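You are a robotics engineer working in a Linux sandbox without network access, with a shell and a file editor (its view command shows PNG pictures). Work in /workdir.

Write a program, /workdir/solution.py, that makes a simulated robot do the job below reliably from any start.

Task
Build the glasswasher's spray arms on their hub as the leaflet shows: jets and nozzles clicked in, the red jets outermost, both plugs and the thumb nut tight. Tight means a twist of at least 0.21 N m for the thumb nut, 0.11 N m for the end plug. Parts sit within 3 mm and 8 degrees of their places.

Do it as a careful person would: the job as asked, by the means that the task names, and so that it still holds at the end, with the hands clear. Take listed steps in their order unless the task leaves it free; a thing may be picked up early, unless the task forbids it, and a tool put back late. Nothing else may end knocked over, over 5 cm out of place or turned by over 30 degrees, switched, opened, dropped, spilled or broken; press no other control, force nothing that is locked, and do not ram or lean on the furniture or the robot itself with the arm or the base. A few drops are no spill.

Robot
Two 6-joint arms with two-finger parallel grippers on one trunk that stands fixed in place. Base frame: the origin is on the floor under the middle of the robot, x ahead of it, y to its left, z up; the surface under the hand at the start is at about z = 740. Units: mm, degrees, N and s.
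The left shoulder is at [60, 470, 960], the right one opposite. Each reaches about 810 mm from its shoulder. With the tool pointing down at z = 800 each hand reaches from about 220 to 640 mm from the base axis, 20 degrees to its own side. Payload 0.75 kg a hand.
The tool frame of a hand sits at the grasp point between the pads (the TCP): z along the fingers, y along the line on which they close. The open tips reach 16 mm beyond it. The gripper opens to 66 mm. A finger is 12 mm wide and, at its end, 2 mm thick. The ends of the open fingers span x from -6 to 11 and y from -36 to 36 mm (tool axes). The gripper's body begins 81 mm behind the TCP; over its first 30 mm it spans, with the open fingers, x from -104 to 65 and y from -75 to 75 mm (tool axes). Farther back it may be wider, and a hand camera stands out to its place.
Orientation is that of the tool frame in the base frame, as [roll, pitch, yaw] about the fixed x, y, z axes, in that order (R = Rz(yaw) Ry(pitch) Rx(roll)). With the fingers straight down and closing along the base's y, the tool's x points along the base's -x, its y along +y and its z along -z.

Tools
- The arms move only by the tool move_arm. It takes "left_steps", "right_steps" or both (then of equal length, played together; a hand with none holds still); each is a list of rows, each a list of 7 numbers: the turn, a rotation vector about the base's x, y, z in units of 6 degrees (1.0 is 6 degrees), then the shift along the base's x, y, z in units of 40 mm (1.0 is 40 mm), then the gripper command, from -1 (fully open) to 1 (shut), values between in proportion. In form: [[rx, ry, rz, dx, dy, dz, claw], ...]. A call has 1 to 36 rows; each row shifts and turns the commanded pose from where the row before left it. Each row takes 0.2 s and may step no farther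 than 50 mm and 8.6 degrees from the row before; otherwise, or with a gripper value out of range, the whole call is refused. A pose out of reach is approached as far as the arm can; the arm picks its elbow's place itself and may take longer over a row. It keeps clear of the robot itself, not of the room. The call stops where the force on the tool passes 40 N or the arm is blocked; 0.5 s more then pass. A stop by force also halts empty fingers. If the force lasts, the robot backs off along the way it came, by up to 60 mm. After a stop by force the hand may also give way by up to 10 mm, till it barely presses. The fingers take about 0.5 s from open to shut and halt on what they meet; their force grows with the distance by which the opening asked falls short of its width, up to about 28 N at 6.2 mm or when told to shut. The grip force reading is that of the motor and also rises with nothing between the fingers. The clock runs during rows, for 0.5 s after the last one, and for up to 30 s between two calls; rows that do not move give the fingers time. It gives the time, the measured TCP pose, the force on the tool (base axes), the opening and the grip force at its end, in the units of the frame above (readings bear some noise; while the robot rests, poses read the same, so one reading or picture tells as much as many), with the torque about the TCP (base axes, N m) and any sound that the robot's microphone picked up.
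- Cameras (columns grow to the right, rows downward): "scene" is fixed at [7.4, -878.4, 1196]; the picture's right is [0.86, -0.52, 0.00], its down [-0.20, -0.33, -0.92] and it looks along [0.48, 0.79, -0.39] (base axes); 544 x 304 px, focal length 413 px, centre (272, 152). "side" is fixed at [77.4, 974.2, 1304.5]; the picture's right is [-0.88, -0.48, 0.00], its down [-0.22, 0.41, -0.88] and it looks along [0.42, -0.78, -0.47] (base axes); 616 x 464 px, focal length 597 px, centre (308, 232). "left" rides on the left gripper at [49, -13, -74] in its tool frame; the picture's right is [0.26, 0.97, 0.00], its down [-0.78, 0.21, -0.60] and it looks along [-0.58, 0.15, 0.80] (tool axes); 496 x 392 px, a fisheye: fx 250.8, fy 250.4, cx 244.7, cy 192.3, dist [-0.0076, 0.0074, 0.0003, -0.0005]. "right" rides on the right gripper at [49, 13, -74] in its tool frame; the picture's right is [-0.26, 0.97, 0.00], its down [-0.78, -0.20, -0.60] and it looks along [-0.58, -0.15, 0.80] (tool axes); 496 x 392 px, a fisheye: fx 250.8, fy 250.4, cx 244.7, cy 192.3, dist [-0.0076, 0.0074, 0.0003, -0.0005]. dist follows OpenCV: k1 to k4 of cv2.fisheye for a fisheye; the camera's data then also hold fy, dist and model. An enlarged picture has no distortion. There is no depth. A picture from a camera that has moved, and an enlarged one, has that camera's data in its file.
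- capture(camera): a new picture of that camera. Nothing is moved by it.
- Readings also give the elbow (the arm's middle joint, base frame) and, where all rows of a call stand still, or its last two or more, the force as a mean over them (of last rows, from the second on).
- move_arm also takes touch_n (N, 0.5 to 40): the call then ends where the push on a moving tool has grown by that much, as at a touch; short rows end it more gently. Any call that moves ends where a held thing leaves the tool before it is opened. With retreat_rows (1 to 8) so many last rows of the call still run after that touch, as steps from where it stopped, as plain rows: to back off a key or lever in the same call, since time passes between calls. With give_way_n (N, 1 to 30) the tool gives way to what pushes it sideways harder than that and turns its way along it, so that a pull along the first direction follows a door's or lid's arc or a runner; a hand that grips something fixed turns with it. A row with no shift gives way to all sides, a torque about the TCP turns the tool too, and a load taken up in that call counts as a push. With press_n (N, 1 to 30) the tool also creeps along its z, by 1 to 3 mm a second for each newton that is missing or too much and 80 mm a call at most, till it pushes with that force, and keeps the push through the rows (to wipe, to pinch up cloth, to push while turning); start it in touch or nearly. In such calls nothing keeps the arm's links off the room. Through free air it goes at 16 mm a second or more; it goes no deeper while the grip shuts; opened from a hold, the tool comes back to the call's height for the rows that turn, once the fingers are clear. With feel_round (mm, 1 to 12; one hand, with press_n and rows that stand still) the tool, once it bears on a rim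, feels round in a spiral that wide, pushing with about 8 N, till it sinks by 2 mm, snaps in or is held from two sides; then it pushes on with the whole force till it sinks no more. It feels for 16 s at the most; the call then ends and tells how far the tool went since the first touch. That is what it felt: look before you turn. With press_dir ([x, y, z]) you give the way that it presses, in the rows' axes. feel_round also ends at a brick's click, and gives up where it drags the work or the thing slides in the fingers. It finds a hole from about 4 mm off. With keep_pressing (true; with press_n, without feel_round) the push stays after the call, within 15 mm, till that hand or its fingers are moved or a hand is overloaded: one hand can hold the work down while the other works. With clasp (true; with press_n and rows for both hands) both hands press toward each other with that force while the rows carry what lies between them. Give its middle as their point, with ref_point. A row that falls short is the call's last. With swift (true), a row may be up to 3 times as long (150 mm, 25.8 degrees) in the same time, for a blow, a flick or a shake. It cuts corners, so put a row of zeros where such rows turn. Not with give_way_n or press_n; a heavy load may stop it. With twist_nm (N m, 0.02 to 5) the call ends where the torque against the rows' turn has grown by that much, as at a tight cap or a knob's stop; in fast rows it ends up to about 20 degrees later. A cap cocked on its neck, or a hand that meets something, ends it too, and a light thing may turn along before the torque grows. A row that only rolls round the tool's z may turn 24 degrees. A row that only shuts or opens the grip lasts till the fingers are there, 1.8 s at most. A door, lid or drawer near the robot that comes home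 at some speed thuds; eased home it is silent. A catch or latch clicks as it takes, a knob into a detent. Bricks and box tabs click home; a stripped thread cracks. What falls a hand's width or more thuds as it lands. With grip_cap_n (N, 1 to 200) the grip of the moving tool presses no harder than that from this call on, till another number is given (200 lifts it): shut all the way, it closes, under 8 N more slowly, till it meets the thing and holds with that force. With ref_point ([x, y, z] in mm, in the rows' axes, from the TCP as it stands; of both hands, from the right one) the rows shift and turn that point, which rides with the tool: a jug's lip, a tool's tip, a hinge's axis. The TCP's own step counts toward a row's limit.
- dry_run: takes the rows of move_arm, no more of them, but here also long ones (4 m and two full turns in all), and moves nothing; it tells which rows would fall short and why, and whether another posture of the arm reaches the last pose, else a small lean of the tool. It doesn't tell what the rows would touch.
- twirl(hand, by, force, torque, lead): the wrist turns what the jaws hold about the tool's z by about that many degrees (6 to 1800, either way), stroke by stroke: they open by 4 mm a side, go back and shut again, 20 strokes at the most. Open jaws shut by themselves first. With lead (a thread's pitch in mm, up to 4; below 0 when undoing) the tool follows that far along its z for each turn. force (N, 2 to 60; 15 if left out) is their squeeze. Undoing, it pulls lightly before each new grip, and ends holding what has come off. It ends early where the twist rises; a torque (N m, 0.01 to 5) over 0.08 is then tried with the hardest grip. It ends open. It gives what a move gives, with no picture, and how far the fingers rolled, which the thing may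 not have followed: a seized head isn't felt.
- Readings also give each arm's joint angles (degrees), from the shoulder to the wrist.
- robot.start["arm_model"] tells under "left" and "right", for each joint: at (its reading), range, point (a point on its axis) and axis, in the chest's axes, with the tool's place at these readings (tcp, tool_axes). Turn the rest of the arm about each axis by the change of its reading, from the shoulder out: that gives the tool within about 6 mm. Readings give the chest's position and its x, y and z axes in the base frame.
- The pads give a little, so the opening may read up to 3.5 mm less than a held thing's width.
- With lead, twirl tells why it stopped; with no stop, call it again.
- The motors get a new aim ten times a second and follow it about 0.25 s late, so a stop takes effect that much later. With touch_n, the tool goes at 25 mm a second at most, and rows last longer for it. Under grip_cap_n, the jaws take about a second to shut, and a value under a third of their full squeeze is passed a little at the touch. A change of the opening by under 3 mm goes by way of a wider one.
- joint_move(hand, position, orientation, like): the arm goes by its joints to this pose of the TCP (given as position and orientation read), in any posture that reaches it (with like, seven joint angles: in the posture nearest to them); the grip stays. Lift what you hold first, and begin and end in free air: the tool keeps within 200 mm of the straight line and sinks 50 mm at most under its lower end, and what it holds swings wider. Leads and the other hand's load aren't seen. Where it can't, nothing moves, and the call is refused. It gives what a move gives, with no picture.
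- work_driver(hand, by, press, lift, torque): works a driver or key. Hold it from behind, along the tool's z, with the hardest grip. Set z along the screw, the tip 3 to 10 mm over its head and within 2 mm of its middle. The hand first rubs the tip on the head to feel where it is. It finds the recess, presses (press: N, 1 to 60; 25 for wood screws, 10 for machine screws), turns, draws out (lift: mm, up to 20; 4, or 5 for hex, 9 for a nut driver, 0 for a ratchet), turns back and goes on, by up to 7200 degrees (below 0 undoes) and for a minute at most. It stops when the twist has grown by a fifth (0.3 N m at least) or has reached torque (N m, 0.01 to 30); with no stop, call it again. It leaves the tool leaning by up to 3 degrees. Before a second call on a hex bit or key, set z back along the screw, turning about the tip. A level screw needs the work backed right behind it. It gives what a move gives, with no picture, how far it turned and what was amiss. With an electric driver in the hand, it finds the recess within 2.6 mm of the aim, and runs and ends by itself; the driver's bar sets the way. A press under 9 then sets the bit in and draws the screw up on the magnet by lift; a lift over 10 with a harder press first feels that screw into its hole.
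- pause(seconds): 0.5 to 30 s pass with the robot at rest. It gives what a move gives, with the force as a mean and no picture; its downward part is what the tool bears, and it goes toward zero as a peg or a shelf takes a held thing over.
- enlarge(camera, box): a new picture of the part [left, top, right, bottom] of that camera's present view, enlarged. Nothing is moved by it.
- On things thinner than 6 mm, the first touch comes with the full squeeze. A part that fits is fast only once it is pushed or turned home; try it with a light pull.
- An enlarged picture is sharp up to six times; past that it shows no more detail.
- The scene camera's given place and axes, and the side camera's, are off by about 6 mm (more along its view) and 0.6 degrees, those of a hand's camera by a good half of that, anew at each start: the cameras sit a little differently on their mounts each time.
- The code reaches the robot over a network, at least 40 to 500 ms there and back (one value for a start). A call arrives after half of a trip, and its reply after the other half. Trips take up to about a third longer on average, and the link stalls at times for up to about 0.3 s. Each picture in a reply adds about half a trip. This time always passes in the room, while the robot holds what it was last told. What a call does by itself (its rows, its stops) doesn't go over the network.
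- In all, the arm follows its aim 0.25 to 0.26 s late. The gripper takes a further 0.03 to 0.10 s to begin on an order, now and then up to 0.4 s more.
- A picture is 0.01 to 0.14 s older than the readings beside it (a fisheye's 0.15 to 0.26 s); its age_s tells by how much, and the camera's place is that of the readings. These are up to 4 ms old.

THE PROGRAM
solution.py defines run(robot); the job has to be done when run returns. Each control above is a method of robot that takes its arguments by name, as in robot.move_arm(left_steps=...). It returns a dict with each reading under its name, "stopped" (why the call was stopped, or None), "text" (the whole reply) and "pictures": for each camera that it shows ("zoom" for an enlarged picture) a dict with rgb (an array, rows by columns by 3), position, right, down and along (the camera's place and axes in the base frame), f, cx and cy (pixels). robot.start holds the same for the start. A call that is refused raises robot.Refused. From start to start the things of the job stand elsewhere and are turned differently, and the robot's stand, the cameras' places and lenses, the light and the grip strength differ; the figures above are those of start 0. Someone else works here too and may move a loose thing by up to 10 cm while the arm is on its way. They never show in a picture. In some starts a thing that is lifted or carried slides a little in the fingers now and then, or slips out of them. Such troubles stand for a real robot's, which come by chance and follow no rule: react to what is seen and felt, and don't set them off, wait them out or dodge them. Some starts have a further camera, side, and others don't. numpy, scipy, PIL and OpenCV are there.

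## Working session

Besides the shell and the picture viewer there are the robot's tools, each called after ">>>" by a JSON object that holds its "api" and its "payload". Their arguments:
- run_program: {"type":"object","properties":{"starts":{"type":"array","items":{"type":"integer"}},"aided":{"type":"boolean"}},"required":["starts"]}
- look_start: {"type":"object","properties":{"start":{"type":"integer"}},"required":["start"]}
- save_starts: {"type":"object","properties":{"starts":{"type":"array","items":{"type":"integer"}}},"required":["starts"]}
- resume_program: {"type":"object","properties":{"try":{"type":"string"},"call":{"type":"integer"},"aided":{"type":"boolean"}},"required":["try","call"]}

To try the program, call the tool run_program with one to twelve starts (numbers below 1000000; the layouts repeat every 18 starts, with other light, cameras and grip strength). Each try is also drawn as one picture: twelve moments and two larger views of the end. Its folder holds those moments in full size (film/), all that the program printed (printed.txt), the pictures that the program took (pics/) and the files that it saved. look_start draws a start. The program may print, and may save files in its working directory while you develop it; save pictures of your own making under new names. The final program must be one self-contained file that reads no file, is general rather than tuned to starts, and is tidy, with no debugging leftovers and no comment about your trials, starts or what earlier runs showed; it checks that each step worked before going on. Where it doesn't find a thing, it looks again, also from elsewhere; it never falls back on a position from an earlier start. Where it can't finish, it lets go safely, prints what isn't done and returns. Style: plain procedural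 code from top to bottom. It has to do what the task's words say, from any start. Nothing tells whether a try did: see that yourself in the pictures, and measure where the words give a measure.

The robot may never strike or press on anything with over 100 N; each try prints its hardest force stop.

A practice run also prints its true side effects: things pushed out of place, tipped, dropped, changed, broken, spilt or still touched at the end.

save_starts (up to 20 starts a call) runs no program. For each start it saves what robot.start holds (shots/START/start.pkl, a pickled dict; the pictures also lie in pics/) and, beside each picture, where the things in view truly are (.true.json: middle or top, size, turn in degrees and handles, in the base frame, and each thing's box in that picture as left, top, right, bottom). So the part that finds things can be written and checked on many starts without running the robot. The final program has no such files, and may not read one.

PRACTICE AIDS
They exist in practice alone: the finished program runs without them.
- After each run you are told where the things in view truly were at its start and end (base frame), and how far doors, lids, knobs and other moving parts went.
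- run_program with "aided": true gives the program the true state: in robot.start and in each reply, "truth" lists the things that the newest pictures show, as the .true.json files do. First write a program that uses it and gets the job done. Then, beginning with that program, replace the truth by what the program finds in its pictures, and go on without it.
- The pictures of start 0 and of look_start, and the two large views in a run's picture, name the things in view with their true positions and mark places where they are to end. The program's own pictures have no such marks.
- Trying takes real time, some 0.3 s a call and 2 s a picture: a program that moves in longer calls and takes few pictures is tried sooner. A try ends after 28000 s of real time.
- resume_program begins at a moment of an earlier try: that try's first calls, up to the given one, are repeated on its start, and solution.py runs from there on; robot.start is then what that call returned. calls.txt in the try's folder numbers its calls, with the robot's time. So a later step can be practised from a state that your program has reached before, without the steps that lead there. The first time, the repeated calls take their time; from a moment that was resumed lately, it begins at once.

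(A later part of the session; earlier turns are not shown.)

```bash
cd /workdir && cat dev/src/f_plan.py dev/src/g_act.py dev/src/h_moves.py dev/src/i_hub.py
```

```text
# ---------------------------------------------------------------- keeping clear

BODY_BALLS = np.array([(x, y, -96, 16) for x in (-22, -2, 16) for y in range(-60, 61, 24)]
                      + [(x, y, z, 18) for x, z in ((47, -88), (50, -115)) for y in (-24, 0, 24)]
                      + [(-88, 0, -114, 24), (-55, 0, -130, 24), (-25, 0, -125, 24), (0, 0, -145, 42), (0, 0, -200, 42)], float)


def hand_balls(opening):
    """Balls (x, y, z, radius in the tool's axes) that fill the gripper."""
    balls, table = [], np.array(FINGER)[::-1]
    for z in (15.6, 10, 2, -9, -24, -42, -62):
        back, front, inner, outer = (np.interp(z, table[:, 0], column) for column in table.T[1:])
        radius = (outer - inner) / 2
        balls += [(x, side * (opening / 2 + inner + radius), z, radius) for side in (-1, 1)
                  for x in np.linspace(back + radius, front - radius, 3)]
    return np.vstack([balls, BODY_BALLS])


def thing_balls(shape):
    """Balls, in its own axes, that cover a thing."""
    points = grid(np.linspace(-1, 1, 2 * int(shape.blocks[:, 0].max() / 20) + 1),
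                  np.linspace(-1, 1, 2 * int(shape.blocks[:, 1].max() / 20) + 1))
    radius = min(shape.blocks[:, 1].max(), 15)
    points = points * (shape.blocks[:, :2].max(0) - radius)
    return np.c_[points, np.full((len(points), 2), [min(shape.middle, radius - 2), radius])]


def points_of(thing):
    """Middles and radii of the balls that cover a thing where it is."""
    balls = thing_balls(thing.shape)
    return thing.place + balls[:, :3] @ thing.axes.T, balls[:, 3]


def obstacles(*without):
    return [thing for thing in world.room + world.trays + [world.hub] + world.loose + list(world.fitted.values())
            if not any(thing is other for other in without)]


def clearance(hand, joints, balls, things, far=40.0):
    """The least gap between the things and the forearm or the tool's balls, at each row of joint angles."""
    places, axes = pose_of(hand, joints)
    elbows, wrists = elbow_and_wrist(hand, joints)
    forearm = wrists[:, None] + np.array([[0.2], [0.4], [0.6]]) * (elbows - wrists)[:, None]
    points = np.hstack([places[:, None] + balls[:, :3] @ inverse(axes), forearm]).reshape(-1, 3)
    radii, gaps = np.tile(np.r_[balls[:, 3], [40] * 3], len(joints)), np.full(len(points), far)
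    x, y, bottom = points[:, 0].copy(), points[:, 1].copy(), points[:, 2] - radii - far
    for thing in things:
        span, top = thing.shape.reach + far + radii, thing.place[2] + thing.shape.height
        top = top if thing.axes[2, 2] > 0.999 else top + thing.shape.reach
        near = np.flatnonzero((bottom < top) & (np.abs(x - thing.place[0]) < span) & (np.abs(y - thing.place[1]) < span))
        gaps[near] = np.minimum(gaps[near], distance_to(thing, points[near]) - radii[near])
    return gaps.reshape(len(joints), -1).min(1)


def carried_balls(hand):
    balls = hand_balls(hand.opening if hand.held is None else hand.span)
    if hand.held is None:
        return balls
    own = thing_balls(hand.held.shape)
    return np.vstack([balls, np.c_[hand.hold[0] + own[:, :3] @ hand.hold[1].T, own[:, 3]]])


def detour(hand, start, goal):
    """A short path of joint angles to the goal that rises over, or draws back from, whatever is in the way."""
    length = path_lengths(hand, np.linspace(start, goal, 12))[-1]
    count = int(np.clip(length / 18, 3, 70))
    nodes = grid(np.arange(count), np.arange(20), np.arange(3))
    joints = (start + nodes[:, :1] / (count - 1) * (goal - start) + nodes[:, 1:2] * [0, -1.8, 0, 0, 1.8, 0]
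              + nodes[:, 2:] * [0, -7.0, 14, 0, -7, 0])
    joints[:, 4] = np.clip(joints[:, 4], min(start[4], goal[4], 16), max(start[4], goal[4], 116))
    gaps = clearance(hand, joints, carried_balls(hand), obstacles(hand.held))
    toll = 1 + ((40 - gaps) / 13) ** 4 + 1e4 * (joint_margin(hand, joints) < -4)
    a, b = cKDTree(nodes).query_pairs(1.8, output_type="ndarray").T
    lengths = norm((nodes[a] - nodes[b]) * [length / count + 1, 15, 45]) * (toll[a] + toll[b])
    before = dijkstra(coo_matrix((lengths, (a, b)), shape=(len(nodes),) * 2), False, 0, True)[1]
    chain = [(count - 1) * 60]
    while chain[-1]:
        chain.append(before[chain[-1]])
    path = joints[chain[::-1]]
    padded = np.vstack([2 * path[0] - path[:0:-1], path, 2 * path[-1] - path[-2::-1]])
    return gaussian_filter1d(padded, 1.0, axis=0)[len(path):2 * len(path) - 1]


def crowding(hand, path):
    """How far and for how long a path of joint angles comes too close to things or to the joints' limits."""
    lengths = path_lengths(hand, path)
    joints = along(path, lengths, np.arange(0, lengths[-1], 6))
    gaps = clearance(hand, joints, carried_balls(hand), obstacles(hand.held), 5)
    return (np.maximum(5 - gaps, 0) ** 2).sum() + (np.minimum(joint_margin(hand, joints) + 3, 0) ** 2).sum()


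def way_out(hand, joints):
    """The freest straight way from a pose: backward, upward or aside."""
    place, axes = pose_of(hand, joints)
    ways = unit(np.vstack([-axes[:, 2], UP - axes[:, 2], UP, 0.2 * UP + heading(np.arange(0, 360, 45))]))
    return min(joints_of(hand, place + np.linspace(0, 90, 7)[:, None] * ways[:, None], axes),
               key=lambda path: crowding(hand, path))


def route(hand, goal):
    """The joint angles that lead to the goal; a narrow place at either end is left or entered in a straight line."""
    start = true_joints(hand)
    paths = [np.vstack([start, detour(hand, start, goal)])]
    if crowding(hand, paths[0]) > 25:
        paths += [np.vstack([first, detour(hand, first[-1], last[-1]), last[::-1]])
                  for first in (start[None], way_out(hand, start)) for last in (goal[None], way_out(hand, goal))]
        log("route tight", np.array([crowding(hand, path) for path in paths]))  #DBG
    return min(paths, key=lambda path: crowding(hand, path))[1:]


# ---------------------------------------------------------------- choosing grips

# A grip is (lean from the part's axis, extra height, azimuth about that axis, roll). Its style is what stays the same
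# when the part is carried; a roll of 90 degrees holds a lying part by its ends.
STYLES = np.vstack([grid(np.arange(-172.5, 181, 7.5), [0, 3.5], [0], [0]), grid([0], [0, 1.5], [0], [-90, 90])])
GRIP_DEPTH, GAP, HOVER, SPARE_REACH = 4.5, 4.0, 42.0, 9.0


def is_endwise(grip):
    return np.abs(np.asarray(grip)[..., 3]) > 45


def grip_width(thing, grip):
    return thing.shape.height if is_endwise(grip) else thing.shape.width


def grip_pose(thing, grip):
    """The tool's pose on a thing; the tips stay above the foot of the band by which it is held."""
    lean, extra, azimuth, roll = np.moveaxis(np.asarray(grip, float), -1, 0)
    low, high = thing.shape.band
    low += np.maximum(1.5 + (thing.shape.width / 2 + GAP) * np.abs(np.sin(np.radians(roll))), high - low - 14)
    cosine, sine = np.cos(np.radians(lean)), np.abs(np.sin(np.radians(lean)))
    height = np.where(cosine > 0, np.minimum(low + GRIP_DEPTH * cosine + 5 * sine + extra, max(high, 8) + 2 * cosine),
                      np.minimum(low + 5, thing.shape.height - 2 + GRIP_DEPTH * cosine - 5 * sine) - extra)
    height, depth = np.where(is_endwise(grip), thing.shape.middle, height), GRIP_DEPTH - extra * is_endwise(grip)
    axes = thing.axes @ tool_axes(azimuth, lean, roll)
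    return thing.place + height[..., None] * thing.axes[:, 2] - apply(axes, FINGERTIP - depth[..., None] * UP), axes


def pose_costs(hand, places, axes, opening, things, rise=15.0):
    """What each pose of the tool costs: awkward postures, narrow room and poses that failed before cost more.

    Up on the work the arm has to keep some reach to spare, for corrections.
    """
    joints, tilt, aloft = joints_of(hand, places, axes), tilt_of(-axes[..., 2]), places[:, 2] > TABLE + 75
    before = joints_of(hand, places - HOVER * axes[..., 2], axes)
    spare = SPARE_REACH * aloft[:, None] * unit(elbow_and_wrist(hand, joints)[1] - hand.shoulder)
    margin = np.min([joint_margin(hand, joints_of(hand, places + shift, axes)) for shift in (spare, rise * UP)], 0)
    margin = np.minimum(margin, joint_margin(hand, joints))
    good = (margin > 1.5) & (joint_margin(hand, before) > -3) & (tilt < 63)
    costs = np.full(len(places), np.inf)
    if good.any():
        balls = hand_balls(min(66, opening))
        balls[:, 3] += np.interp(balls[:, 2], [-90, 0, 10], [4, -1, -2])
        room = np.minimum(clearance(hand, joints[good], balls, things, 15),
                          clearance(hand, before[good], hand_balls(min(66, opening + 22)), things, 15))
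        costs[good] = 8 * np.exp(-room) + 0.5 * np.exp(-room / 6)
    for place, failed in hand.failures:
        costs += 2.0 * (norm(places - place) < 35) * ((axes * failed).sum((1, 2)) > 2.75)
    return (costs + (tilt / 45) ** 4 + 0.5 * (axes[:, 2, 0] > 0.1) + 3 * np.exp(-np.maximum(margin, 0) / 5)
            + aloft * (np.maximum(30 - joints[:, 2], 0) / 4) ** 2 + (joints[:, 3] / 200) ** 2 + (joints[:, 5] / 200) ** 2)


def grip_costs(hand, thing, grips, things, gap=GAP, rise=15.0):
    """What each grip costs; a small part rests on a floor, even if it was measured a little too high or too low."""
    if thing.shape.small and thing.shape.profile and (thing.axes[2, 2] < 0.7 or not is_aloft(thing)):
        foot = middle_of(thing) + lowest_point(thing, thing.axes) * UP
        sunk = np.clip(floor_height(foot, world.trays) - foot[2], 0, 6) * UP
        thing, things = posed(thing, thing.place + sunk, thing.axes), things + [new_thing("ground", foot + sunk)]
    shallow = grips[:, 1] * (0.25 if thing.shape.height < 10 else 0.03)
    shallow = shallow + (np.maximum(np.abs(grips[:, 0]) - 35, 0) / 10) ** 2 * (thing.shape.stem > 0 and is_aloft(thing))
    return (pose_costs(hand, *grip_pose(thing, grips), grip_width(thing, grips[0]) + 2 * gap, things, rise)
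            + ((grips[:, 0] - 10) / 90) ** 2 + shallow + (wrap(grips[:, 3], 90) / 10) ** 2 + is_endwise(grips))


def best_grips(thing, things, gap=GAP, may_roll=False):
    """By hand and style, the cost of the best grip on a thing in this pose, and that grip."""
    may_roll = may_roll and (not thing.shape.round or abs(thing.axes[2, 2]) < 0.5)
    turns = grid([0], [0], np.arange(0, 360, 12 if thing.shape.round else 180), np.arange(-12, 13, 6) if may_roll else [0])
    grips = (STYLES[:, None] + turns).reshape(-1, 4)
    likely = tilt_of(-grip_pose(thing, grips)[1][..., 2]) < 63
    costs = np.full((len(world.hands), len(grips)), np.inf)
    for own, hand in zip(costs, world.hands):
        for group in filter(np.any, (likely & is_endwise(grips), likely & ~is_endwise(grips))):
            own[group] = grip_costs(hand, thing, grips[group], things, gap, headroom(thing))
    costs = costs.reshape(len(world.hands), len(STYLES), -1)
    return Record(costs=costs.min(2), grips=grips[np.arange(len(STYLES)) * len(turns) + costs.argmin(2)])


# ---------------------------------------------------------------- moving the hands

def park_joints(hand):
    return joints_of(hand, np.array([340, hand.side * 560, 980]), tool_axes(hand.side * 10, -10))


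def lead(hand, joints):
    """Takes the hand through free air; False if the move was stopped or the hand didn't get there."""
    hand.bias = np.zeros(6)
    for _ in range(2):
        if not follow([(hand, route(hand, joints))], rest=1):
            return False
        if norm(true_pose(hand)[0] - pose_of(hand, joints)[0]) < 20:
            return True
        log("STUCK", hand.name, true_joints(hand), joints)  #DBG
        anchor(hand)
    return False


def park(hand):
    """Takes the hand to its own side; False if it doesn't get there."""
    return np.abs(true_joints(hand) - park_joints(hand)).max() < 8 or lead(hand, park_joints(hand))


def travel(hand, place, axes):
    """Takes the hand to a pose with the other hand out of its way."""
    return park(next(other for other in world.hands if other is not hand)) and lead(hand, joints_of(hand, place, axes))


def glide(hand, place, axes, speed=12.0, **options):
    """A short straight move; False if it was stopped."""
    here, held = true_pose(hand)
    share = np.linspace(0, 1, int(norm(place - here) / 15) + 2)[1:, None]
    waypoints = joints_of(hand, here + share * (place - here), turn(share * turn_of(axes @ held.T)) @ held)
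    done = follow([(hand, waypoints)], speed, **options)
    log("      glide", (true_pose(hand)[0] - place), "F", np.array(reading(hand, "force")), options.get("force", ""))  #DBG
    return done


def settle(hand, place, axes, tolerance, tries=4):
    """Glides to a pose in free air and corrects what sag and friction leave over; False if it doesn't get there."""
    for attempt in range(tries):
        if not glide(hand, place, axes):
            return False
        here, held = true_pose(hand)
        miss = norm((here + held @ FINGERTIP - place - axes @ FINGERTIP) * [1, 1, 0.4])
        hand.bias = np.clip(hand.bias + 0.45 * (true_joints(hand) - joints_of(hand, place, axes)), -1, 1)
        if miss < tolerance + 0.15 * attempt or miss > tolerance + 2.5 and norm(reading(hand, "force")) > 18:
            break
    if miss > tolerance + 2.5:
        log("UNSETTLED", miss)  #DBG
        anchor(hand)
    return miss <= tolerance + 2.5


def relax(hand):
    """Takes the strain out of the joints, so that the hand stays where it is when it lets go."""
    read = joints_of(hand, *read_pose(hand))
    play([(hand, within_rows(hand, np.linspace(hand.command, read - sag_and_friction(read)[0] - hand.bias / 2, 3)[1:]))])


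def back_off(hand, distance=HOVER):
    place, axes = true_pose(hand)
    return glide(hand, place - distance * axes[:, 2], axes, 20, rest=1)


def set_jaws(hand, opening):
    hand.opening = float(np.clip(opening, 0, 66))
    play([(hand, np.tile(hand.command, (3, 1)))])


def is_gripped(hand):
    """Whether the opening of the shut fingers is that of the thing they reached for."""
    return -4.5 < reading(hand, "opening") - hand.span < 1


def held_pose(hand):
    place, axes = true_pose(hand)
    return posed(hand.held, place + axes @ hand.hold[0], axes @ hand.hold[1])


def note_hold(hand, thing, place, axes):
    """Notes how the thing sits in the tool when that has this pose."""
    hand.hold = (axes.T @ (thing.place - place), axes.T @ thing.axes)


def tool_for(hand, place, axes):
    """The tool's pose that brings the held thing to this pose."""
    tool = axes @ hand.hold[1].T
    return place - tool @ hand.hold[0], tool


# ---------------------------------------------------------------- planning a part's way

NO_WAY = Record(cost=np.inf, goal=None)


def widened(thing, margin):
    """The area that a thing covers, with a margin."""
    blocks = thing.shape.blocks[:1] + [margin, margin, margin, 0, 0, 0]
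    return Record(place=thing.place, axes=thing.axes, shape=shape_of(thing.shape.solids, blocks))


def intrudes(part, areas):
    points, radii = points_of(part)
    return any((plan_distance(area, points) < radii).any() for area in areas)


def staying(part):
    """The loose parts that are not moved to make room for this one: small ones make room for large ones."""
    return [other for other in world.loose if other is not part and (part.shape.small or not other.shape.small)]


def blockers(part, poses):
    """The small parts that have to be moved before a large one can take these poses."""
    areas = [] if part.shape.small else [widened(pose, 20) for pose in poses]
    return [other for other in world.loose if other.shape.small and intrudes(other, areas)]


def room_at(points, things):
    """How far points on the table lie from the things, the hub, the trays' rims and the table's edge."""
    return np.min([plan_distance(thing, points) for thing in things + [world.hub]]
                  + [np.abs(plan_distance(tray, points) + 2) - 3 for tray in world.trays]
                  + [-plan_distance(world.table, points) - 10, distance_to(world.leaflet, points)], 0)


def waiting_poses(part, avoid, hands):
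    """A few good poses, with their tolls, in which the part can wait within reach of all these hands."""
    places = grid(np.arange(280, 660, 10), np.arange(-700, 701, 10), [TABLE])
    places[:, 2] = floor_height(places, world.trays)
    unfit = places[:, 2] > TABLE + (6 if part.shape.hue == "black" else 10)  # the rack, and black on the dark mat
    room = np.where(unfit, 0, room_at(places, avoid + staying(part)))
    poses, tree = [], cKDTree(places[:, :2])
    for yaw in [0] if part.shape.round else range(0, 180, 15):
        spare, lines = room - part.shape.spread, [(places - hand.shoulder) * [1, 1, 0] for hand in hands]
        reach = [norm(line) for line in lines]
        if not part.shape.round:
            length = np.linspace(-1, 1, 25)[:, None] * (part.shape.spread - 10) * heading(yaw)
            cells = tree.query((places[:, None] + length)[..., :2], distance_upper_bound=8)[1]
            spare = np.r_[room, 0][cells].min(1) - part.shape.width / 2
            reach = [60 + np.hypot(np.maximum(np.abs(line @ heading(yaw)) - 90, 0), line @ heading(yaw + 90)) for line in lines]
        tolls = np.maximum(np.max(reach, 0) - 570, 0) / 30 + norm(places - part.place) / (300 if len(hands) == 1 else 1500)
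        tolls = np.where(spare > 3, tolls + 5 * np.exp(-spare / 8), np.inf)
        for _ in range(3 if part.shape.round else 1):
            if np.isfinite(tolls.min()):
                poses.append((tolls.min(), posed(part, places[tolls.argmin()], about(2, yaw))))
                tolls[norm(places - places[tolls.argmin()]) < 70] = np.inf
    poses = sorted(poses, key=lambda pose: pose[0])[:5]
    return poses + (tipped_poses(poses[:2], 90) if part.axes[2, 2] < 0.5 and part.shape.small else [])


def tipped_poses(poses, tilt):
    """The part tipped over by so many degrees, in all directions, at the places of these upright poses."""
    sides = about(2, np.arange(0, 360, 45 if tilt < 180 else 360)) @ about(1, tilt)
    return [(toll, posed(pose, pose.place - lowest_point(pose, axes) * UP - pose.shape.middle * axes[:, 2], axes))
            for toll, pose in poses for axes in sides]


def handle_of(thing):
    """Where a thing is pushed along: the hub by its boss, a part by a spot on its top."""
    if thing.kind == "hub":
        return new_thing("boss", thing.place)
    return new_thing("spot", thing.place + thing.shape.height * thing.axes[:, 2])


def swing_strain(hand, places):
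    """A cost for drawing the hub to these places: the arm's first joint is too weak to draw it across the arm."""
    lever = np.cross(world.hub.place - hand.shoulder, unit((places - world.hub.place) * [1, 1, 0]))[..., 2]
    return 2 * (lever / 400) ** 6


def plan_slide(thing, place):
    """The best hand and grip for sliding a thing to a place; the hub is too heavy to follow by friction alone."""
    grips, best = grid(np.arange(-52.5, 53, 7.5), [0], np.arange(0, 360, 12), [0]), NO_WAY
    for hand in world.hands:
        worst = np.zeros(len(grips))
        for there in np.linspace(thing.place, place, 4):
            now = posed(thing, there, thing.axes)
            worst = np.maximum(worst, grip_costs(hand, handle_of(now), grips, obstacles(thing) + [now] * (thing is world.hub), 7, 25))
        if thing is world.hub:
            worst += swing_strain(hand, place) + 5 * np.cos(np.radians(grips[:, 2] - bearing(place - thing.place))) ** 4
        if worst.min() < best.cost:
            best = Record(cost=worst.min(), part=thing, hand=hand, grip=grips[worst.argmin()], goal=now, slides=True)
    return best


def sliding_places(part):
    """Places to which a flat part can be slid."""
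    points, radii = points_of(part)
    shifts = np.array([length * heading(way) for length in ((20, 60) if part.shape.round else (50, 90, 130))
                       for way in range(0, 360, 20)])
    gaps = room_at(points + np.linspace(0, 1, 14)[:, None, None, None] * shifts[:, None], staying(part)) - radii
    return part.place + shifts[(gaps > np.minimum(gaps[0] - 1, 10)).all((0, 2))]


def way_of(part, goal):
    return [posed(part, place, part.axes) for place in np.linspace(part.place, goal.place, 6)[1:]]


def plan_fetch(part, end, things, limit):
    """The cheapest slide under a limit that brings a part to where it can be gripped."""
    best = Record(cost=limit)
    for place in sliding_places(part):
        there = posed(part, place, part.axes)
        grips = best_grips(there, things, may_roll=True).costs
        rest = (4 + len(blockers(part, way_of(part, there)))
                + (min((grips + end.costs).min(), grips.min() + end.costs.min() + 9) if end else grips.min() + 2))
        if rest < best.cost:
            leg = plan_slide(part, place)
            best = min(best, Record(**{**vars(leg), "cost": rest + leg.cost / 2}), key=lambda option: option.cost)
    return best if best.cost < limit else NO_WAY


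def plan_way(part, seat, avoid):
    """The first leg of the cheapest way to the seat, or just out of the way if there is no seat.

    A leg keeps one grip; between two legs the part waits on the table.
    """
    def leg(first, second, goal, more):
        costs = first.costs + second.costs
        best = np.unravel_index(costs.argmin(), costs.shape)
        return Record(cost=costs[best] + more, part=part, hand=world.hands[best[0]], grip=first.grips[best], goal=goal,
                      slides=False)

    things = obstacles(part)
    start, end = best_grips(part, things, may_roll=True), seat and best_grips(seat, things, 3)
    legs = [NO_WAY, leg(start, end, seat, 0)] if seat else [NO_WAY]
    things = obstacles(*world.loose) + staying(part)
    if legs[-1].cost > 5 and np.isfinite(start.costs.min()):
        taker, shunned = world.hands[start.costs.min(1).argmin()], [] if seat and not part.shape.round else avoid
        stops = [Record(toll=toll + len(blockers(part, [pose])), pose=pose, on=best_grips(pose, things),
                        off=best_grips(pose, things, may_roll=True))
                 for hands in (world.hands, [taker]) for toll, pose in waiting_poses(part, shunned, hands)]
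        onward = np.array([leg(stop.off, end, seat, 3).cost if seat else 0 for stop in stops])
        if seat:
            between = np.array([[leg(a.off, b.on, None, 3 + b.toll).cost for b in stops] for a in stops])
            onward = np.minimum(onward, (between + onward).min(-1, initial=np.inf))
        legs += [leg(start, stop.on, stop.pose, rest + stop.toll / 2) for stop, rest in zip(stops, onward)]
    best = min(legs, key=lambda option: option.cost)
    if best.cost > (25 if part.shape.small else 7) and start.costs.min() > 3 and not part.shape.stem and part.axes[2, 2] > 0.9:
        best = min(best, plan_fetch(part, end, things, best.cost), key=lambda option: option.cost)
    if best.goal is not None and best.goal is not seat:
        poses = way_of(part, best.goal) if best.slides else [best.goal]
        for other in blockers(part, poses):
            return plan_way(other, None, avoid + [widened(pose, 22) for pose in poses])
    return best


# ---------------------------------------------------------------- a site for the hub

def keep_out(site):
    """The areas that have to be free for sliding the hub to a site and for building on it there."""
    way = np.linspace(world.hub.place, site, int(norm(site - world.hub.place) / 25) + 2)
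    return ([new_thing("round the plate", place, world.hub.axes) for place in way]
            + [new_thing(kind, site, world.hub.axes) for kind in ("under the wash arm", "under the rinse arm")])


def in_the_way(areas):
    """The loose parts that reach into the areas; the parts that go on before the arms may lie under these."""
    early = [kind for kind, *_ in STEPS[:WASH_ARM + 1]]
    return [part for part in world.loose if intrudes(part, areas[:-2] if part.kind in early else areas)]


def site_costs(sites):
    """How awkward it is to build at each site; the plugs and the nut need a hand nearly straight above them."""
    def reach(offsets):
        points = sites[:, None] + np.array(offsets) @ world.hub.axes.T
        return np.min([norm((points - hand.shoulder)[..., :2]) for hand in world.hands], 0).max(1)

    way = np.linspace(world.hub.place, sites, 6)
    rim = way[:, :, None] + edge_of(rectangle(200, 140), 0, 20)[:, :3] @ world.hub.axes.T
    gaps, shift = np.min([plan_distance(tray, rim).min(2) for tray in world.trays], 0), norm(sites - world.hub.place)
    free = ((gaps[-1] > 18) & (gaps > np.minimum(gaps[0] - 1, 18)).all(0) & (plan_distance(world.table, rim[-1]).max(1) < -12)
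            & (sites[:, 0] - np.abs(world.hub.axes[0, :2] * [162, 129]).max() > 225))
    screws, nozzles = np.maximum(reach([(162, 0, 0), (-162, 0, 0)]), reach([(0, 0, 0)]) + 8), reach([(0, 115, 0), (0, -115, 0)])
    return (np.where(free | (shift < 1), 0, np.inf) + (np.maximum(screws - 570, 0) / 22) ** 2
            + (np.maximum(nozzles - 620, 0) / 30) ** 2 + shift / 400 + 1.0 * (shift > 1)
            + np.min([swing_strain(hand, sites) for hand in world.hands], 0) / 2)


def building_cost(site):
    """What it costs to clear the site and to put the screen and both arms on there; thought through, not done."""
    hub, loose, areas = world.hub, world.loose, keep_out(site)
    cost = 0.6 * len(in_the_way(areas))
    world.loose = [posed(part, part.place, part.axes) for part in loose if not part.shape.small]
    for part in in_the_way(areas):
        leg = plan_way(part, None, areas)
        cost += leg.cost + 1
        move_to(part, leg.goal or part)
    cost += np.interp(plan_hub_slide(site).cost, [0, 5, 15], [0, 1.7, 12]) if norm(site - hub.place) > 1 else 0
    world.hub = posed(hub, site, hub.axes)
    for step in (0, WASH_ARM, RINSE_ARM):
        cost += sum(min(plan_way(part, seat_of(step), keep_out(site)).cost, 60) / 1.5 for part in loose_for(step))
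        world.loose = [part for part in world.loose if part.kind != STEPS[step][0]]
        world.fitted[step] = seat_of(step)
    world.hub, world.loose, world.fitted = hub, loose, {}
    return cost


def choose_site():
    """The place for the hub where building costs least, with the cost of getting it there."""
    sites = np.vstack([world.hub.place, grid(np.arange(320, 600, 10), np.arange(-450, 451, 10), [world.hub.place[2]])])
    costs, best = site_costs(sites), (np.inf, world.hub.place)
    for _ in range(40):
        index = costs.argmin()
        if costs[index] + 3 >= best[0]:
            break
        best = min(best, (costs[index] + building_cost(sites[index]), sites[index]), key=lambda option: option[0])
        costs[(norm(sites - sites[index]) < 35) & (np.arange(len(sites)) > 0)], costs[index] = np.inf, np.inf
    log("site", best, site_costs(best[1][None]))  #DBG
    return best[1]


def plan_hub_slide(site):
    """The slide to the site, or as far toward it as one grip serves."""
    legs = [(plan_slide(world.hub, world.hub.place + share * (site - world.hub.place)), share) for share in (1, 0.75, 0.5, 0.25)]
    return min(legs, key=lambda option: option[0].cost - 12 * option[1])[0]
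```

```bash
cd /workdir && cat dev/src/j_see.py; cat dev/ed.py dev/st.py dev/ld.py; for s in 102 108 109; do ls runs/040_start$s/pics | wc -l; tail -5 runs/040_start$s/calls.txt | cut -c1-250; done
```

```text
# ---------------------------------------------------------------- looking over the table

SURVEY = [(330, 520, 990, 5, -20), (440, 570, 970, 25, -20), (530, 480, 970, -10, -20), (560, 330, 970, -50, -5),
          (330, 330, 1000, -20, -15), (320, 150, 1000, -35, 0), (470, 170, 980, -55, 12), (540, 230, 960, -30, 42),
          (560, 230, 960, -135, -8), (400, 260, 980, 50, 8), (480, 400, 970, 130, -10)]


def sweep(shift):
    """Pictures from both hands over the whole table; the right hand mirrors the left, some poses ahead of it."""
    views = []
    for index in range(len(SURVEY)):
        moves = []
        for hand, ahead in zip(world.hands, (0, 5)):
            x, y, z, yaw, lean = SURVEY[(index + ahead) % len(SURVEY)] + np.array(shift)
            hand.opening, hand.bias = 66.0, np.zeros(6)
            moves.append((hand, [joints_of(hand, np.array([x, hand.side * y, z]), tool_axes(hand.side * yaw, lean))]))
        follow(moves, rest=2)
        views += [take_view(hand) for hand in world.hands]
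    return views


def follow_carriers(measured=None):
    """Sets the fitted parts, but for one that was just measured, where they rest; the arms keep their turn."""
    for step, part in sorted(world.fitted.items()):
        seat = seat_of(step)
        play = 0 if part.shape.round else np.clip(bearing(part.axes[:, 0] @ seat.axes), -ARM_PLAY, ARM_PLAY)
        if part is not measured:
            part.place, part.axes = seat.place + part.proud * seat.axes[:, 2], seat.axes @ about(2, play)


def survey():
    """Finds the fixtures and all loose parts; while one is missing, it looks again from other places."""
    wanted, views = [kind for step, (kind, *_) in enumerate(STEPS) if step not in world.fitted], []
    log("SURVEY")  #DBG
    for shift in ((0, 0, 0, 0, 0), (-25, 35, 15, -15, 0), (-10, -30, 10, 15, 5)):
        for hand in world.hands if world.hub else ():
            park(hand)
        views += sweep(shift)
        if world.hub is None:
            world.leaflet = find_leaflet(calibrate(views))
            world.room = [new_thing("ground", [0, 0, TABLE]), new_thing("crossbar", [60, 0, TABLE]), world.leaflet]
            balance_colours(views)
        maps = top_views(views)
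        hub = find_fixtures(views, maps)
        if hub and world.hub:
            move_to(world.hub, hub)
            follow_carriers()
        world.hub = world.hub or hub
        if world.hub:
            world.loose = find_parts(views, maps, wanted)
            if len(world.loose) == len(wanted):
                return
    if world.hub is None:
        raise RuntimeError("the hub or a tray was not found")


# ---------------------------------------------------------------- looking closely

def look(hand, point, size):
    """An enlarged picture of about so many mm round a point."""
    place, axes = camera_pose(hand, *true_pose(hand))
    half = np.clip(hand.lens.focal[0] * size / norm(point - place) / 2, 42, 150)
    middle = np.clip(to_pixels(hand.lens, (point - place) @ axes), half, hand.lens.size - half)
    return take_view(hand, np.r_[middle - half, middle + half].round())


def on_plane(view, pixels, height):
    lines = rays(view, pixels)
    return view.place + lines * (height - view.place[2]) / np.minimum(lines[..., 2:], -0.05)


def silhouette(part, view):
    """The area that a small part covers in the picture, at a quarter of its size."""
    mask = np.zeros(view.lens.size[::-1] // 4, np.uint8)
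    rings = [project(view, part.place + np.c_[circle(radius, count=16), np.full(16, height)] @ part.axes.T)
             for radius, height in part.shape.profile if radius]
    for pair in zip(rings[:-1], rings[1:]):
        cv2.fillConvexPoly(mask, cv2.convexHull(np.clip(4 * np.vstack(pair) - 6, -1e5, 1e5).astype(np.int32)), 1, shift=4)
    return mask


def colour_patch(part, view):
    """The patch of the part's colour next to where it is expected, and the pixels whose colour can be trusted."""
    size = tuple(view.lens.size // 4)
    pixels = grid(np.arange(size[1]), np.arange(size[0]))[:, ::-1].reshape(size[::-1] + (2,)) * 4 + 1.5
    middle, trusted = project(view, middle_of(part)), cv2.resize(usable(view), size, interpolation=cv2.INTER_AREA) == 255
    if part.shape.hue is None:
        return Record(share=0 * trusted, trusted=0 * trusted, middle=middle, area=1)
    for other in obstacles(part):
        if other.shape.hue == part.shape.hue and norm(other.place - part.place) < 90:
            trusted &= cv2.dilate(silhouette(other, view), np.ones((5, 5))) == 0
        if part.shape.hue == "black" and other.kind in ("mat tray", "rack", "hub"):
            trusted &= plan_distance(other, on_plane(view, pixels, TABLE + 9)) > 8
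    share = colour_share(view.hand, cv2.resize(view.rgb, size, interpolation=cv2.INTER_AREA), part.shape.hue) * trusted
    scale, area = view.lens.focal[0] / norm(part.place - view.place), silhouette(part, view).sum() + 1
    for _ in range(5):
        near = share * (norm(pixels - middle) < scale * (np.hypot(part.shape.spread, part.shape.middle) + 4))
        middle = ((near[..., None] * pixels).sum((0, 1)) + 0.1 * area * middle) / (near.sum() + 0.1 * area)
    return Record(share=near, trusted=trusted, middle=middle, area=area)


def overlap(part, view, patch):
    """How well the part's silhouette and the patch agree; 0.8 where the colours tell nothing."""
    mask = silhouette(part, view) * patch.trusted
    return (((mask * patch.share).sum() + 0.08 * patch.area) / (np.maximum(mask, patch.share).sum() + 0.1 * patch.area))


def resting_pose(part, view, patch, axes):
    """The part with these axes, resting on the floor where the patch is."""
    floor = part.place[2] if is_aloft(part) else floor_height(middle_of(part), world.trays + [world.hub])
    level, pixel = floor - lowest_point(part, axes), patch.middle
    for _ in range(2):
        pose = posed(part, on_plane(view, pixel, level) - part.shape.middle * axes[:, 2], axes)
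        cells = np.argwhere(silhouette(pose, view) * patch.trusted)
        pixel = pixel + (patch.middle - cells.mean(0)[::-1] * 4 - 1.5 if len(cells) > 0.3 * patch.area else 0)
    return pose


def flipped(part):
    """A jet, nozzle or plug the other way up, with its head in the same place."""
    return posed(part, part.place + (part.shape.stem + part.shape.height) * part.axes[:, 2], part.axes @ about(0, 180))


def bore_toll(part, view):
    """A toll on a pose in which a jet or nozzle would show its dark bore where the picture has its colour."""
    top = part.place + part.shape.height * part.axes[:, 2]
    if not part.shape.stem or part.shape.hue == "black" or unit(view.place - top) @ part.axes[:, 2] < 0.35:
        return 0.0
    pixels = project(view, top + circle(1.0, count=8) @ part.axes[:, :2].T)[None]
    return 0.3 * np.mean(colour_share(view.hand, sample(view.rgb, pixels), part.shape.hue) * (sample(usable(view), pixels) == 255))


def identify(part, view):
    """The pose of a small part in a picture: as expected, or else leaning, lying or upside down."""
    patch, others = colour_patch(part, view), [thing for thing in (world.hub, *world.fitted.values()) if thing is not part]
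    glossy, sure = part.shape.hue == "black", 0.75 if part.kind in CLICKING else 0.55

    def tried(pose, tilt, tries):
        result = fit(pose, [view], [2.5, 2.5, 2, tilt, tilt, 0], pose.axes, others, tries=tries)
        result.overlap = overlap(result, view, patch)
        result.score = (result.support + result.overlap * (0.5 if glossy else 1) + 0.05 * (result.axes[2, 2] > 0.99)
                        - bore_toll(result, view))
        return result

    best = tried(part, 4, 400)
    if best.support - bore_toll(best, view) < sure or best.overlap < 0.78:
        poses = [resting_pose(part, view, patch, about(2, yaw) @ about(1, tilt)) for tilt in range(0, 181, 18)
                 for yaw in np.linspace(0, 360, int(20 * np.sin(np.radians(tilt)) + 1.5), endpoint=False)]
        likely = sorted(poses, key=lambda pose: -overlap(pose, view, patch))[:6]
        plain = [poses[0], poses[-1]] + [pose for pose in poses if abs(pose.axes[2, 2]) < 0.1][::2]
        plain += [posed(part, part.place + tilt / 8 * (UP + heading(yaw)), about(2, yaw) @ about(1, tilt))
                  for yaw in range(0, 360, 45) for tilt in (14, 28) if is_aloft(part)]
        rough = sorted([tried(pose, 10, 120) for pose in likely + plain], key=lambda pose: -pose.score)
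        best = max([best] + [tried(pose, 5, 300) for pose in rough[:3]], key=lambda pose: pose.score)
    if best.support - bore_toll(best, view) < sure and part.shape.stem:
        other, sight = flipped(best), unit(best.place - view.place)
        best = max([best] + [tried(posed(other, other.place + far * sight, other.axes), 6, 300) for far in (-9, 0, 9)],
                   key=lambda pose: pose.score)
    if best.axes[2, 2] < 0 and part.kind in ("bearing ring", "spacer sleeve", "thrust washer"):
        best.place, best.axes = best.place + part.shape.height * best.axes[:, 2], best.axes @ about(0, 180)
    inner = silhouette(best, view) * patch.trusted
    filled = ((inner * patch.share).sum() + 0.08 * patch.area) / (inner.sum() + 0.1 * patch.area)
    needed = 0.33 + 0.12 * glossy if best.overlap > 0.55 else 0.5 if filled > 0.75 else 0.58 if glossy else 1
    return best if best.support > needed else Record(**{**vars(best), "support": 0.0})


def unspun(thing, axes):
    """A round thing turned about its own axis so that it comes nearest to these axes."""
    between = thing.axes.T @ axes
    spin = np.degrees(np.arctan2(between[1, 0] - between[0, 1], between[0, 0] + between[1, 1]))
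    return posed(thing, thing.place, thing.axes @ about(2, spin * thing.shape.round))


def inspect(hand, thing, doubt=1.0):
    """Measures a loose thing from where the hand is; False if it isn't there."""
    if thing.shape.small:
        result = identify(thing, look(hand, middle_of(thing), 35 + 4 * thing.shape.spread))
    else:
        views, others = [look(hand, middle_of(thing), 300)], list(world.fitted.values())
        tilt = 0.3 if thing is world.hub else 1.0
        spread = np.array([3, 3, 2, tilt, tilt, 0 if thing.shape.round else 1.5 * doubt])
        result = fit(thing, views, spread, others=others)
        if result.support < 0.45 or doubt > 1:
            wider = fit(thing, views, spread * [3, 3, 2, 3, 3, 2], others=others, tries=1500)
            result = max(result, fit(wider, views, np.minimum(spread, 2), others=others), key=lambda pose: pose.support)
    log("  inspect", thing.kind, "v", len(DBG.views) - 1, result.place, "d", result.place - thing.place, "tilt", tilt_of(result.axes[:, 2]), "sup", result.support, getattr(result, "overlap", ""))  #DBG
    found = result.support > 0.33 and all(norm(middle_of(result) - middle_of(other)) > 10
                                          for other in obstacles(thing) if other.kind == thing.kind)
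    if found:
        move_to(thing, unspun(result, thing.axes))
    return found


def see_held(hand, may_flip=False):
    """Measures how the part sits in the fingers."""
    part, (place, axes) = held_pose(hand), true_pose(hand)
    views, others = [look(hand, middle_of(part), min(4.5 * part.shape.spread, 250))], [world.hub, *world.fitted.values()]

    def worth(pose):
        return pose.support - bore_toll(pose, views[0])

    result = fit(part, views, [2, 0.7, 2, 1, 5, 1], axes, others)
    if worth(result) < 0.45:
        result = max(result, fit(part, views, [5, 0.8, 5, 2, 18, 2], axes, others, tries=1200), key=worth)
    if worth(result) < 0.45 and part.shape.stem and may_flip:
        other = fit(flipped(part), views, [4, 0.8, 4, 2, 10, 2], axes, others, tries=1200)
        result = other if worth(other) > worth(result) + 0.15 else result
    log("  held", "v", len(DBG.views) - 1, axes.T @ (result.place - part.place), axes.T @ turn_of(result.axes @ part.axes.T), "sup", result.support, "toll", bore_toll(result, views[0]))  #DBG
    if result.support > 0.3:
        note_hold(hand, result, place, axes)


def see_carrier(hand, step, others, pushed=False):
    """Measures the hub or arm that the step's part goes on; False if it isn't where it was.

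    An arm lies level unless it is pushed, and the hub is where its middle is.
    """
    if not pushed:
        follow_carriers()
    carrier, under = carrier_of(step), STEPS[step][1]
    riders = [seat_of(other) for other in world.done if other != step and STEPS[other][1] == under is not None]
    others = others + [world.hub] * (under is not None) + [
        thing for other, thing in world.fitted.items() if thing is not carrier and not (thing.shape.stem and other in world.done)]
    if under is None:
        views = [look(hand, carrier.place + 135 * UP, 80), look(hand, carrier.place + 10 * UP, 400)]
        spread = np.array([2, 2, 1.5, 0.3, 0.3, 0.7])
    else:
        views = [look(hand, seat_of(step).place + 10 * UP, 130), look(hand, middle_of(carrier), 400)]
        spread = np.array([1.2, 1.2, 1.5, 1.0, 1.6, 2] if pushed else [2, 2, 1.5, 0.6, 0.5, 2.5])
    result = fit(carrier, views, spread, carrier.axes, others, riders)
    if result.support < 0.4 and result.count >= 60:
        wider = fit(carrier, views, spread * [4, 4, 1, 1.5, 1.5, 2.5], carrier.axes, others, riders, 1200)
        result = wider if wider.support > result.support + 0.12 else result
    log("  carrier", "v", len(DBG.views) - 2, result.place, "d", result.place - carrier.place, turn_of(result.axes @ carrier.axes.T), "sup", result.support, result.count)  #DBG
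    if result.support > 0.25:
        move_to(carrier, result)
        if under is not None:
            seat = seat_of(under)
            play = bearing(carrier.axes[:, 0] @ seat.axes)
            world.hub.place = world.hub.place + (carrier.place - seat.place) * [1, 1, 0]
            world.hub.axes = about(2, play - np.clip(play, -ARM_PLAY, ARM_PLAY)) @ world.hub.axes
        follow_carriers(carrier)
    return result.support > 0.25 or result.count < 60


def sub(f,a,b,n=1):
    s=open('/workdir/dev/src/'+f).read(); assert s.count(a)>=1,(f,a)
    if n: assert s.count(a)==n,(f,a,s.count(a))
    open('/workdir/dev/src/'+f,'w').write(s.replace(a,b))
def put(f,name,text):
    "replace the top-level def"
    import re
    s=open('/workdir/dev/src/'+f).read(); a=s.index('def '+name+'('); m=re.compile(r'\n\n\n(?=\S)|\n*\Z').search(s,a)
    open('/workdir/dev/src/'+f,'w').write(s[:a]+text.strip('\n')+s[m.start():])
# st.py RUNPREFIX: per start: time, legs, retries by step, surveys, other events
import sys,glob,re,collections
for d in sorted(glob.glob('/workdir/runs/'+sys.argv[1]+'_start*'),key=lambda d:int(d.split('start')[-1])):
    L=open(d+'/log.txt').read().split('\n'); ev=[]; t0=0; cur=collections.Counter(); out=[]
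    for l in L:
        w=l.split()
        if len(w)<2 or not re.match(r'\d+\.\d$',w[0]): continue
        t=float(w[0])
        if w[1] in('LEG','RETRY','SURVEY','PRESS','LOST','strokes','ANCHOR','STUCK'): cur[w[1][0] if w[1]!='LOST' and w[1]!='STUCK' else w[1]]+=1
        if "'pop'" in l: cur['pop']+=1
        if 'thud' in l: cur['thud']+=1
        if 'force on the tool passed' in l or 'blocked' in l: cur['F!']+=1
        if w[1]=='CHECKPOINT' or w[1]=='cpu':
            odd=' '.join(f'{k}{v}' for k,v in cur.items() if not(k in 'Ls' and v==1))
            if odd or w[1]=='cpu': out.append(f"{w[2] if w[1]!='cpu' else 'END'}@{t0:.0f}({odd})")
            cur=collections.Counter(); t0=t
    print(d.split('start')[-1],f'{t:.0f}s','OK' if any('ALL DONE' in l for l in L) else 'FAIL',' '.join(out))
# offline loader: exec sources, load a run
import sys,glob,os
sys.path.insert(0,'/workdir/dev'); from v import montage,write
for _f in sorted(glob.glob('/workdir/dev/src/[a-z]_*.py')): exec(compile(open(_f).read(),_f,'exec'))
exec(open('/workdir/dev/src/dbg.py').read())
def log(*a): print(*[round(float(x),2) if isinstance(x,(float,np.floating)) else x for x in a])
def load(run):
    D=pickle.load(open(f'/workdir/runs/{run}/log.pkl','rb'))
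    world.hands=[Record(**h,opening=66.,held=None,bias=np.zeros(6),failures=[],span=0.) for h in D['hands']]; world.reading={}
    V=[]
    for d in D['views']:
        v=Record(**d); v.hand=[h for h in world.hands if h.name==d['hand']][0]; v.rgb=cv2.imdecode(np.frombuffer(v.png,np.uint8),1) if 'png' in d else cv2.imread(f'/workdir/runs/{run}/views/{v.number}.png'); V.append(v)
    DBG.extra=D.get('extra')
    return V
def show(V,cols=4,name='o',scale=1):
    M=montage([getattr(v,'im',v.rgb) for v in V],cols,names=[v.number for v in V])
    write(f'/workdir/dev/{name}.png',cv2.resize(M,None,fx=scale,fy=scale,interpolation=cv2.INTER_AREA))
def draw(view,things,others=(),col=(255,0,255),scale=1):
    im=getattr(view,'im',view.rgb).copy()
    for t in things:
        p,u,n=visible_edges(t,view,[t]+list(others))
        for a in u: cv2.circle(im,tuple(np.round(a*16).astype(int)),14,col,-1,cv2.LINE_AA,4)
    view.im=im
def old(run,cal):
    "pictures of the early experiments as views"
    load(cal); set_calibration(np.load(f'/workdir/runs/{cal}/cal.npy'),[]); V=[]
    for i,e in enumerate(pickle.load(open(f'/workdir/runs/{run}/log.pkl','rb'))['log']):
        p=e['pic']; h=min(world.hands,key=lambda h:norm(p['position']-e['read'][h.name+'_position']))
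        axes=camera_axes(p)@h.given_mount[1].T
        v=Record(hand=h,rgb=p['rgb'],lens=lens_of(p),opening=e['read'][h.name+'_opening'],joints=joints_of(h,p['position']-axes@h.given_mount[0],axes),number=i,name=e['name'],truth=e['truth'],pic=p,read=e['read'])
        locate_view(v); V.append(v)
    return V
def survey_of(s):
    V=load(f'sv{s}'); set_calibration(np.load(f'/workdir/runs/sv{s}/cal.npy'),V); return V
def shape_fit(make,x0,views,sd,reaches=(14,10,7,5,4,3,2.5,2),others=lambda x:[]):
    "make(x)->list of things; GN on all parameters with nearest-sample correspondences"
    from scipy.spatial import cKDTree
    x=np.array(x0,float); sd=np.array(sd,float)
    for v in views: prepare(v)
    for reach in reaches:
        T=make(x); TT=[make(x+0.05*e) for e in np.eye(len(x))]; A=[];G=[];S=[]
        for v in views:
            for k,t in enumerate(T):
                p,u,n=visible_edges(t,v,T)
                if len(p)<5: continue
                g,s=nearest_edges(v,u,n,reach); J=[]
                for T2 in TT:
                    t2=T2[k]; e=np.vstack([outline_seen_from(so,(v.place-t2.place)@t2.axes) for so in t2.shape.solids]); P=t2.place+e[:,:3]@t2.axes.T
                    d,i=cKDTree(P).query(p); tang=e[i,3:]@t2.axes.T; q=P[i]+tang*((p-P[i])*tang).sum(1)[:,None]
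                    J.append(((project(v,q)-u)*n).sum(1)/0.05*(d<.3))
                A.append(np.array(J).T);G.append(g);S.append(s)
        A=np.vstack(A);G=np.concatenate(G);S=np.concatenate(S); st=np.zeros(len(x))
        for _ in range(6):
            w=S/(1+((G-A@st)/(0.4*reach))**2)**2; N=A.T@(w[:,None]*A)+np.diag(sd**-2.); st=np.linalg.solve(N,A.T@(w*G)-(x-x0)/sd**2)
        x=x+st
    return x,np.sqrt(np.diag(np.linalg.inv(N)))
def body(solids,place,axes=np.eye(3),reach=250,middle=10): return Record(shape=Record(solids=solids,reach=reach,middle=middle),place=np.array(place,float),axes=axes)
def truths(V):
    T=[]
    for v in V:
        for t in v.truth or []:
            if not any(t['name']==u['name'] and norm(np.subtract(t['centre'],u['centre']))<12 for u in T): T.append(t)
    return T
def state(run,tag):
    "views of a run with the world of a checkpoint"
    V=load(run); d,_=pickle.load(open(f'/workdir/runs/{run}/cp_{tag}.pkl','rb')); vars(world).update(d)
    for t in world.loose+list(world.fitted.values())+[world.hub]: t.shape=SHAPES[t.kind]; t.turned=getattr(t,'turned',0.); t.looks=getattr(t,'looks',0)
    for h in world.hands: h.failures=getattr(h,'failures',[])
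    for v in V: v.hand=[h for h in world.hands if h.name==v.hand.name][0]
    return V
562
889 1876.5 s enlarge
890 1892.6 s move_arm
891 1899.1 s move_arm
892 1899.3 s enlarge
893 1908.5 s move_arm
894
1060 2030.9 s move_arm
1061 2031.1 s enlarge
1062 2039.9 s move_arm
1063 2040.1 s enlarge
1064 2046.4 s move_arm
364
588 1122.6 s move_arm
589 1122.7 s enlarge
590 1133.0 s move_arm
591 1133.0 s enlarge
592 1140.1 s move_arm
```

```bash
cd /workdir && ls runs/040_start102/pics | tail -6; cat runs/040_start102/pics/$(ls runs/040_start102/pics | grep json | tail -1); echo; cat dev/v.py; for s in 102 108 109; do echo == $s; awk '{printf "%s ", ($4=="capture"?"C":$4=="enlarge"?"E":$4=="move_arm"?".":$4=="joint_move"?"J":$4)}' runs/040_start$s/calls.txt | tr -d ' ' | tail -c 420; echo; done
```

```text
951_zoom.json
951_zoom.png
954_zoom.json
954_zoom.png
957_zoom.json
957_zoom.png
{"position": [305.7, 31.7, 862.0], "right": [0.7538, -0.5995, 0.269], "down": [-0.5899, -0.437, 0.679], "along": [-0.2894, -0.6705, -0.6831], "f": 949.1, "cx": 253.2, "cy": 576.8, "age_s": 0.213}
import pickle,sys,numpy as np,cv2
def montage(ims,cols=3,w=None,names=None):
    H=max(i.shape[0] for i in ims);W=max(i.shape[1] for i in ims)
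    rows=(len(ims)+cols-1)//cols
    M=np.zeros((H*rows,W*cols,3),np.uint8)
    for j,im in enumerate(ims):
        im=im.copy()
        if names: cv2.putText(im,str(names[j]),(5,20),0,0.6,(255,255,0),2)
        M[j//cols*H:j//cols*H+im.shape[0], j%cols*W:j%cols*W+im.shape[1]]=im
    return M
def write(name,im): cv2.imwrite(name,np.ascontiguousarray(im[:,:,::-1]))
if __name__=='__main__':
    L=pickle.load(open(f'runs/{sys.argv[1]}/log.pkl','rb'))['log']
    if len(sys.argv)<3:
        for i,e in enumerate(L): print(i,e['name'],e['pic']['rgb'].shape)
    else:
        I=[int(a) for a in sys.argv[2].split(',')]
        write('dev/o.png',montage([L[i]['pic']['rgb'] for i in I],int(sys.argv[3]) if len(sys.argv)>3 else 3,names=[f"{i} {L[i]['name']}" for i in I]))
== 102
EE..E......EEE..........EEE.E.....EEE.......EEE.E.....EEE.......EEE.E.....EEE.....EEE....EEE..E......EEE........EEE....EEE.E..E......EEE......EEE.EEE.EEE.EEE...EEE.E.E..CC.CC.CC.CC.CC.CC.CC.CC.CC.CC.CC...E..E..E.....E......E.E.....EEE......EEE.EEE.EEE.EEE...EEE.EEE..........EEE..E.....E.....E......E.E......E.E.....E.....E.E...J..E...J..E...J..E.....J..E..E..E..E..E..E..E.E...J..E..J...E.......E...J..E..E..E..E..E..E.
== 108
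..CC.CC.CC.CC.CC.CC.CC.CC.CC.CC.CC..E.E..CC.CC.CC.CC.CC.CC.CC.CC.CC.CC.CC...E.E..CC.CC.CC.CC.CC.CC.CC.CC.CC.CC.CC...E.E..CC.CC.CC.CC.CC.CC.CC.CC.CC.CC.CC..E.E..CC.CC.CC.CC.CC.CC.CC.CC.CC.CC.CC..E.E..CC.CC.CC.CC.CC.CC.CC.CC.CC.CC.CC...E.E..CC.CC.CC.CC.CC.CC.CC.CC.CC.CC.CC..E.E..CC.CC.CC.CC.CC.CC.CC.CC.CC.CC.CC..E.E.E.E..CC.CC.CC.CC.CC.CC.CC.CC.CC.CC.CC..E.E.E.E.E.E.E.E.E.E..CC.CC.CC.CC.CC.CC.CC.CC.CC.CC.CC..E.E.E.E.E.
== 109
.......EEE..E......EEE.....EEE....EEE.EEE...............................................J.........EEE.E.....E......E..E......EEE....EEE....EEE.EEE..................................J.........EEE..E.....EEE.........EEE.E.....E.....E..E.....EEE.......EEE..E.....EEE...........EEE.E.E......EEE.........EEE.E.....EEE........EEE.E.E.E....J..E.E.E.E.E.E.E...J..E.E.E.E..CC.CC.CC.CC.CC.CC.CC.CC.CC.CC.CC..E.E.E.E.E.E..E.E.E.E.E.
```

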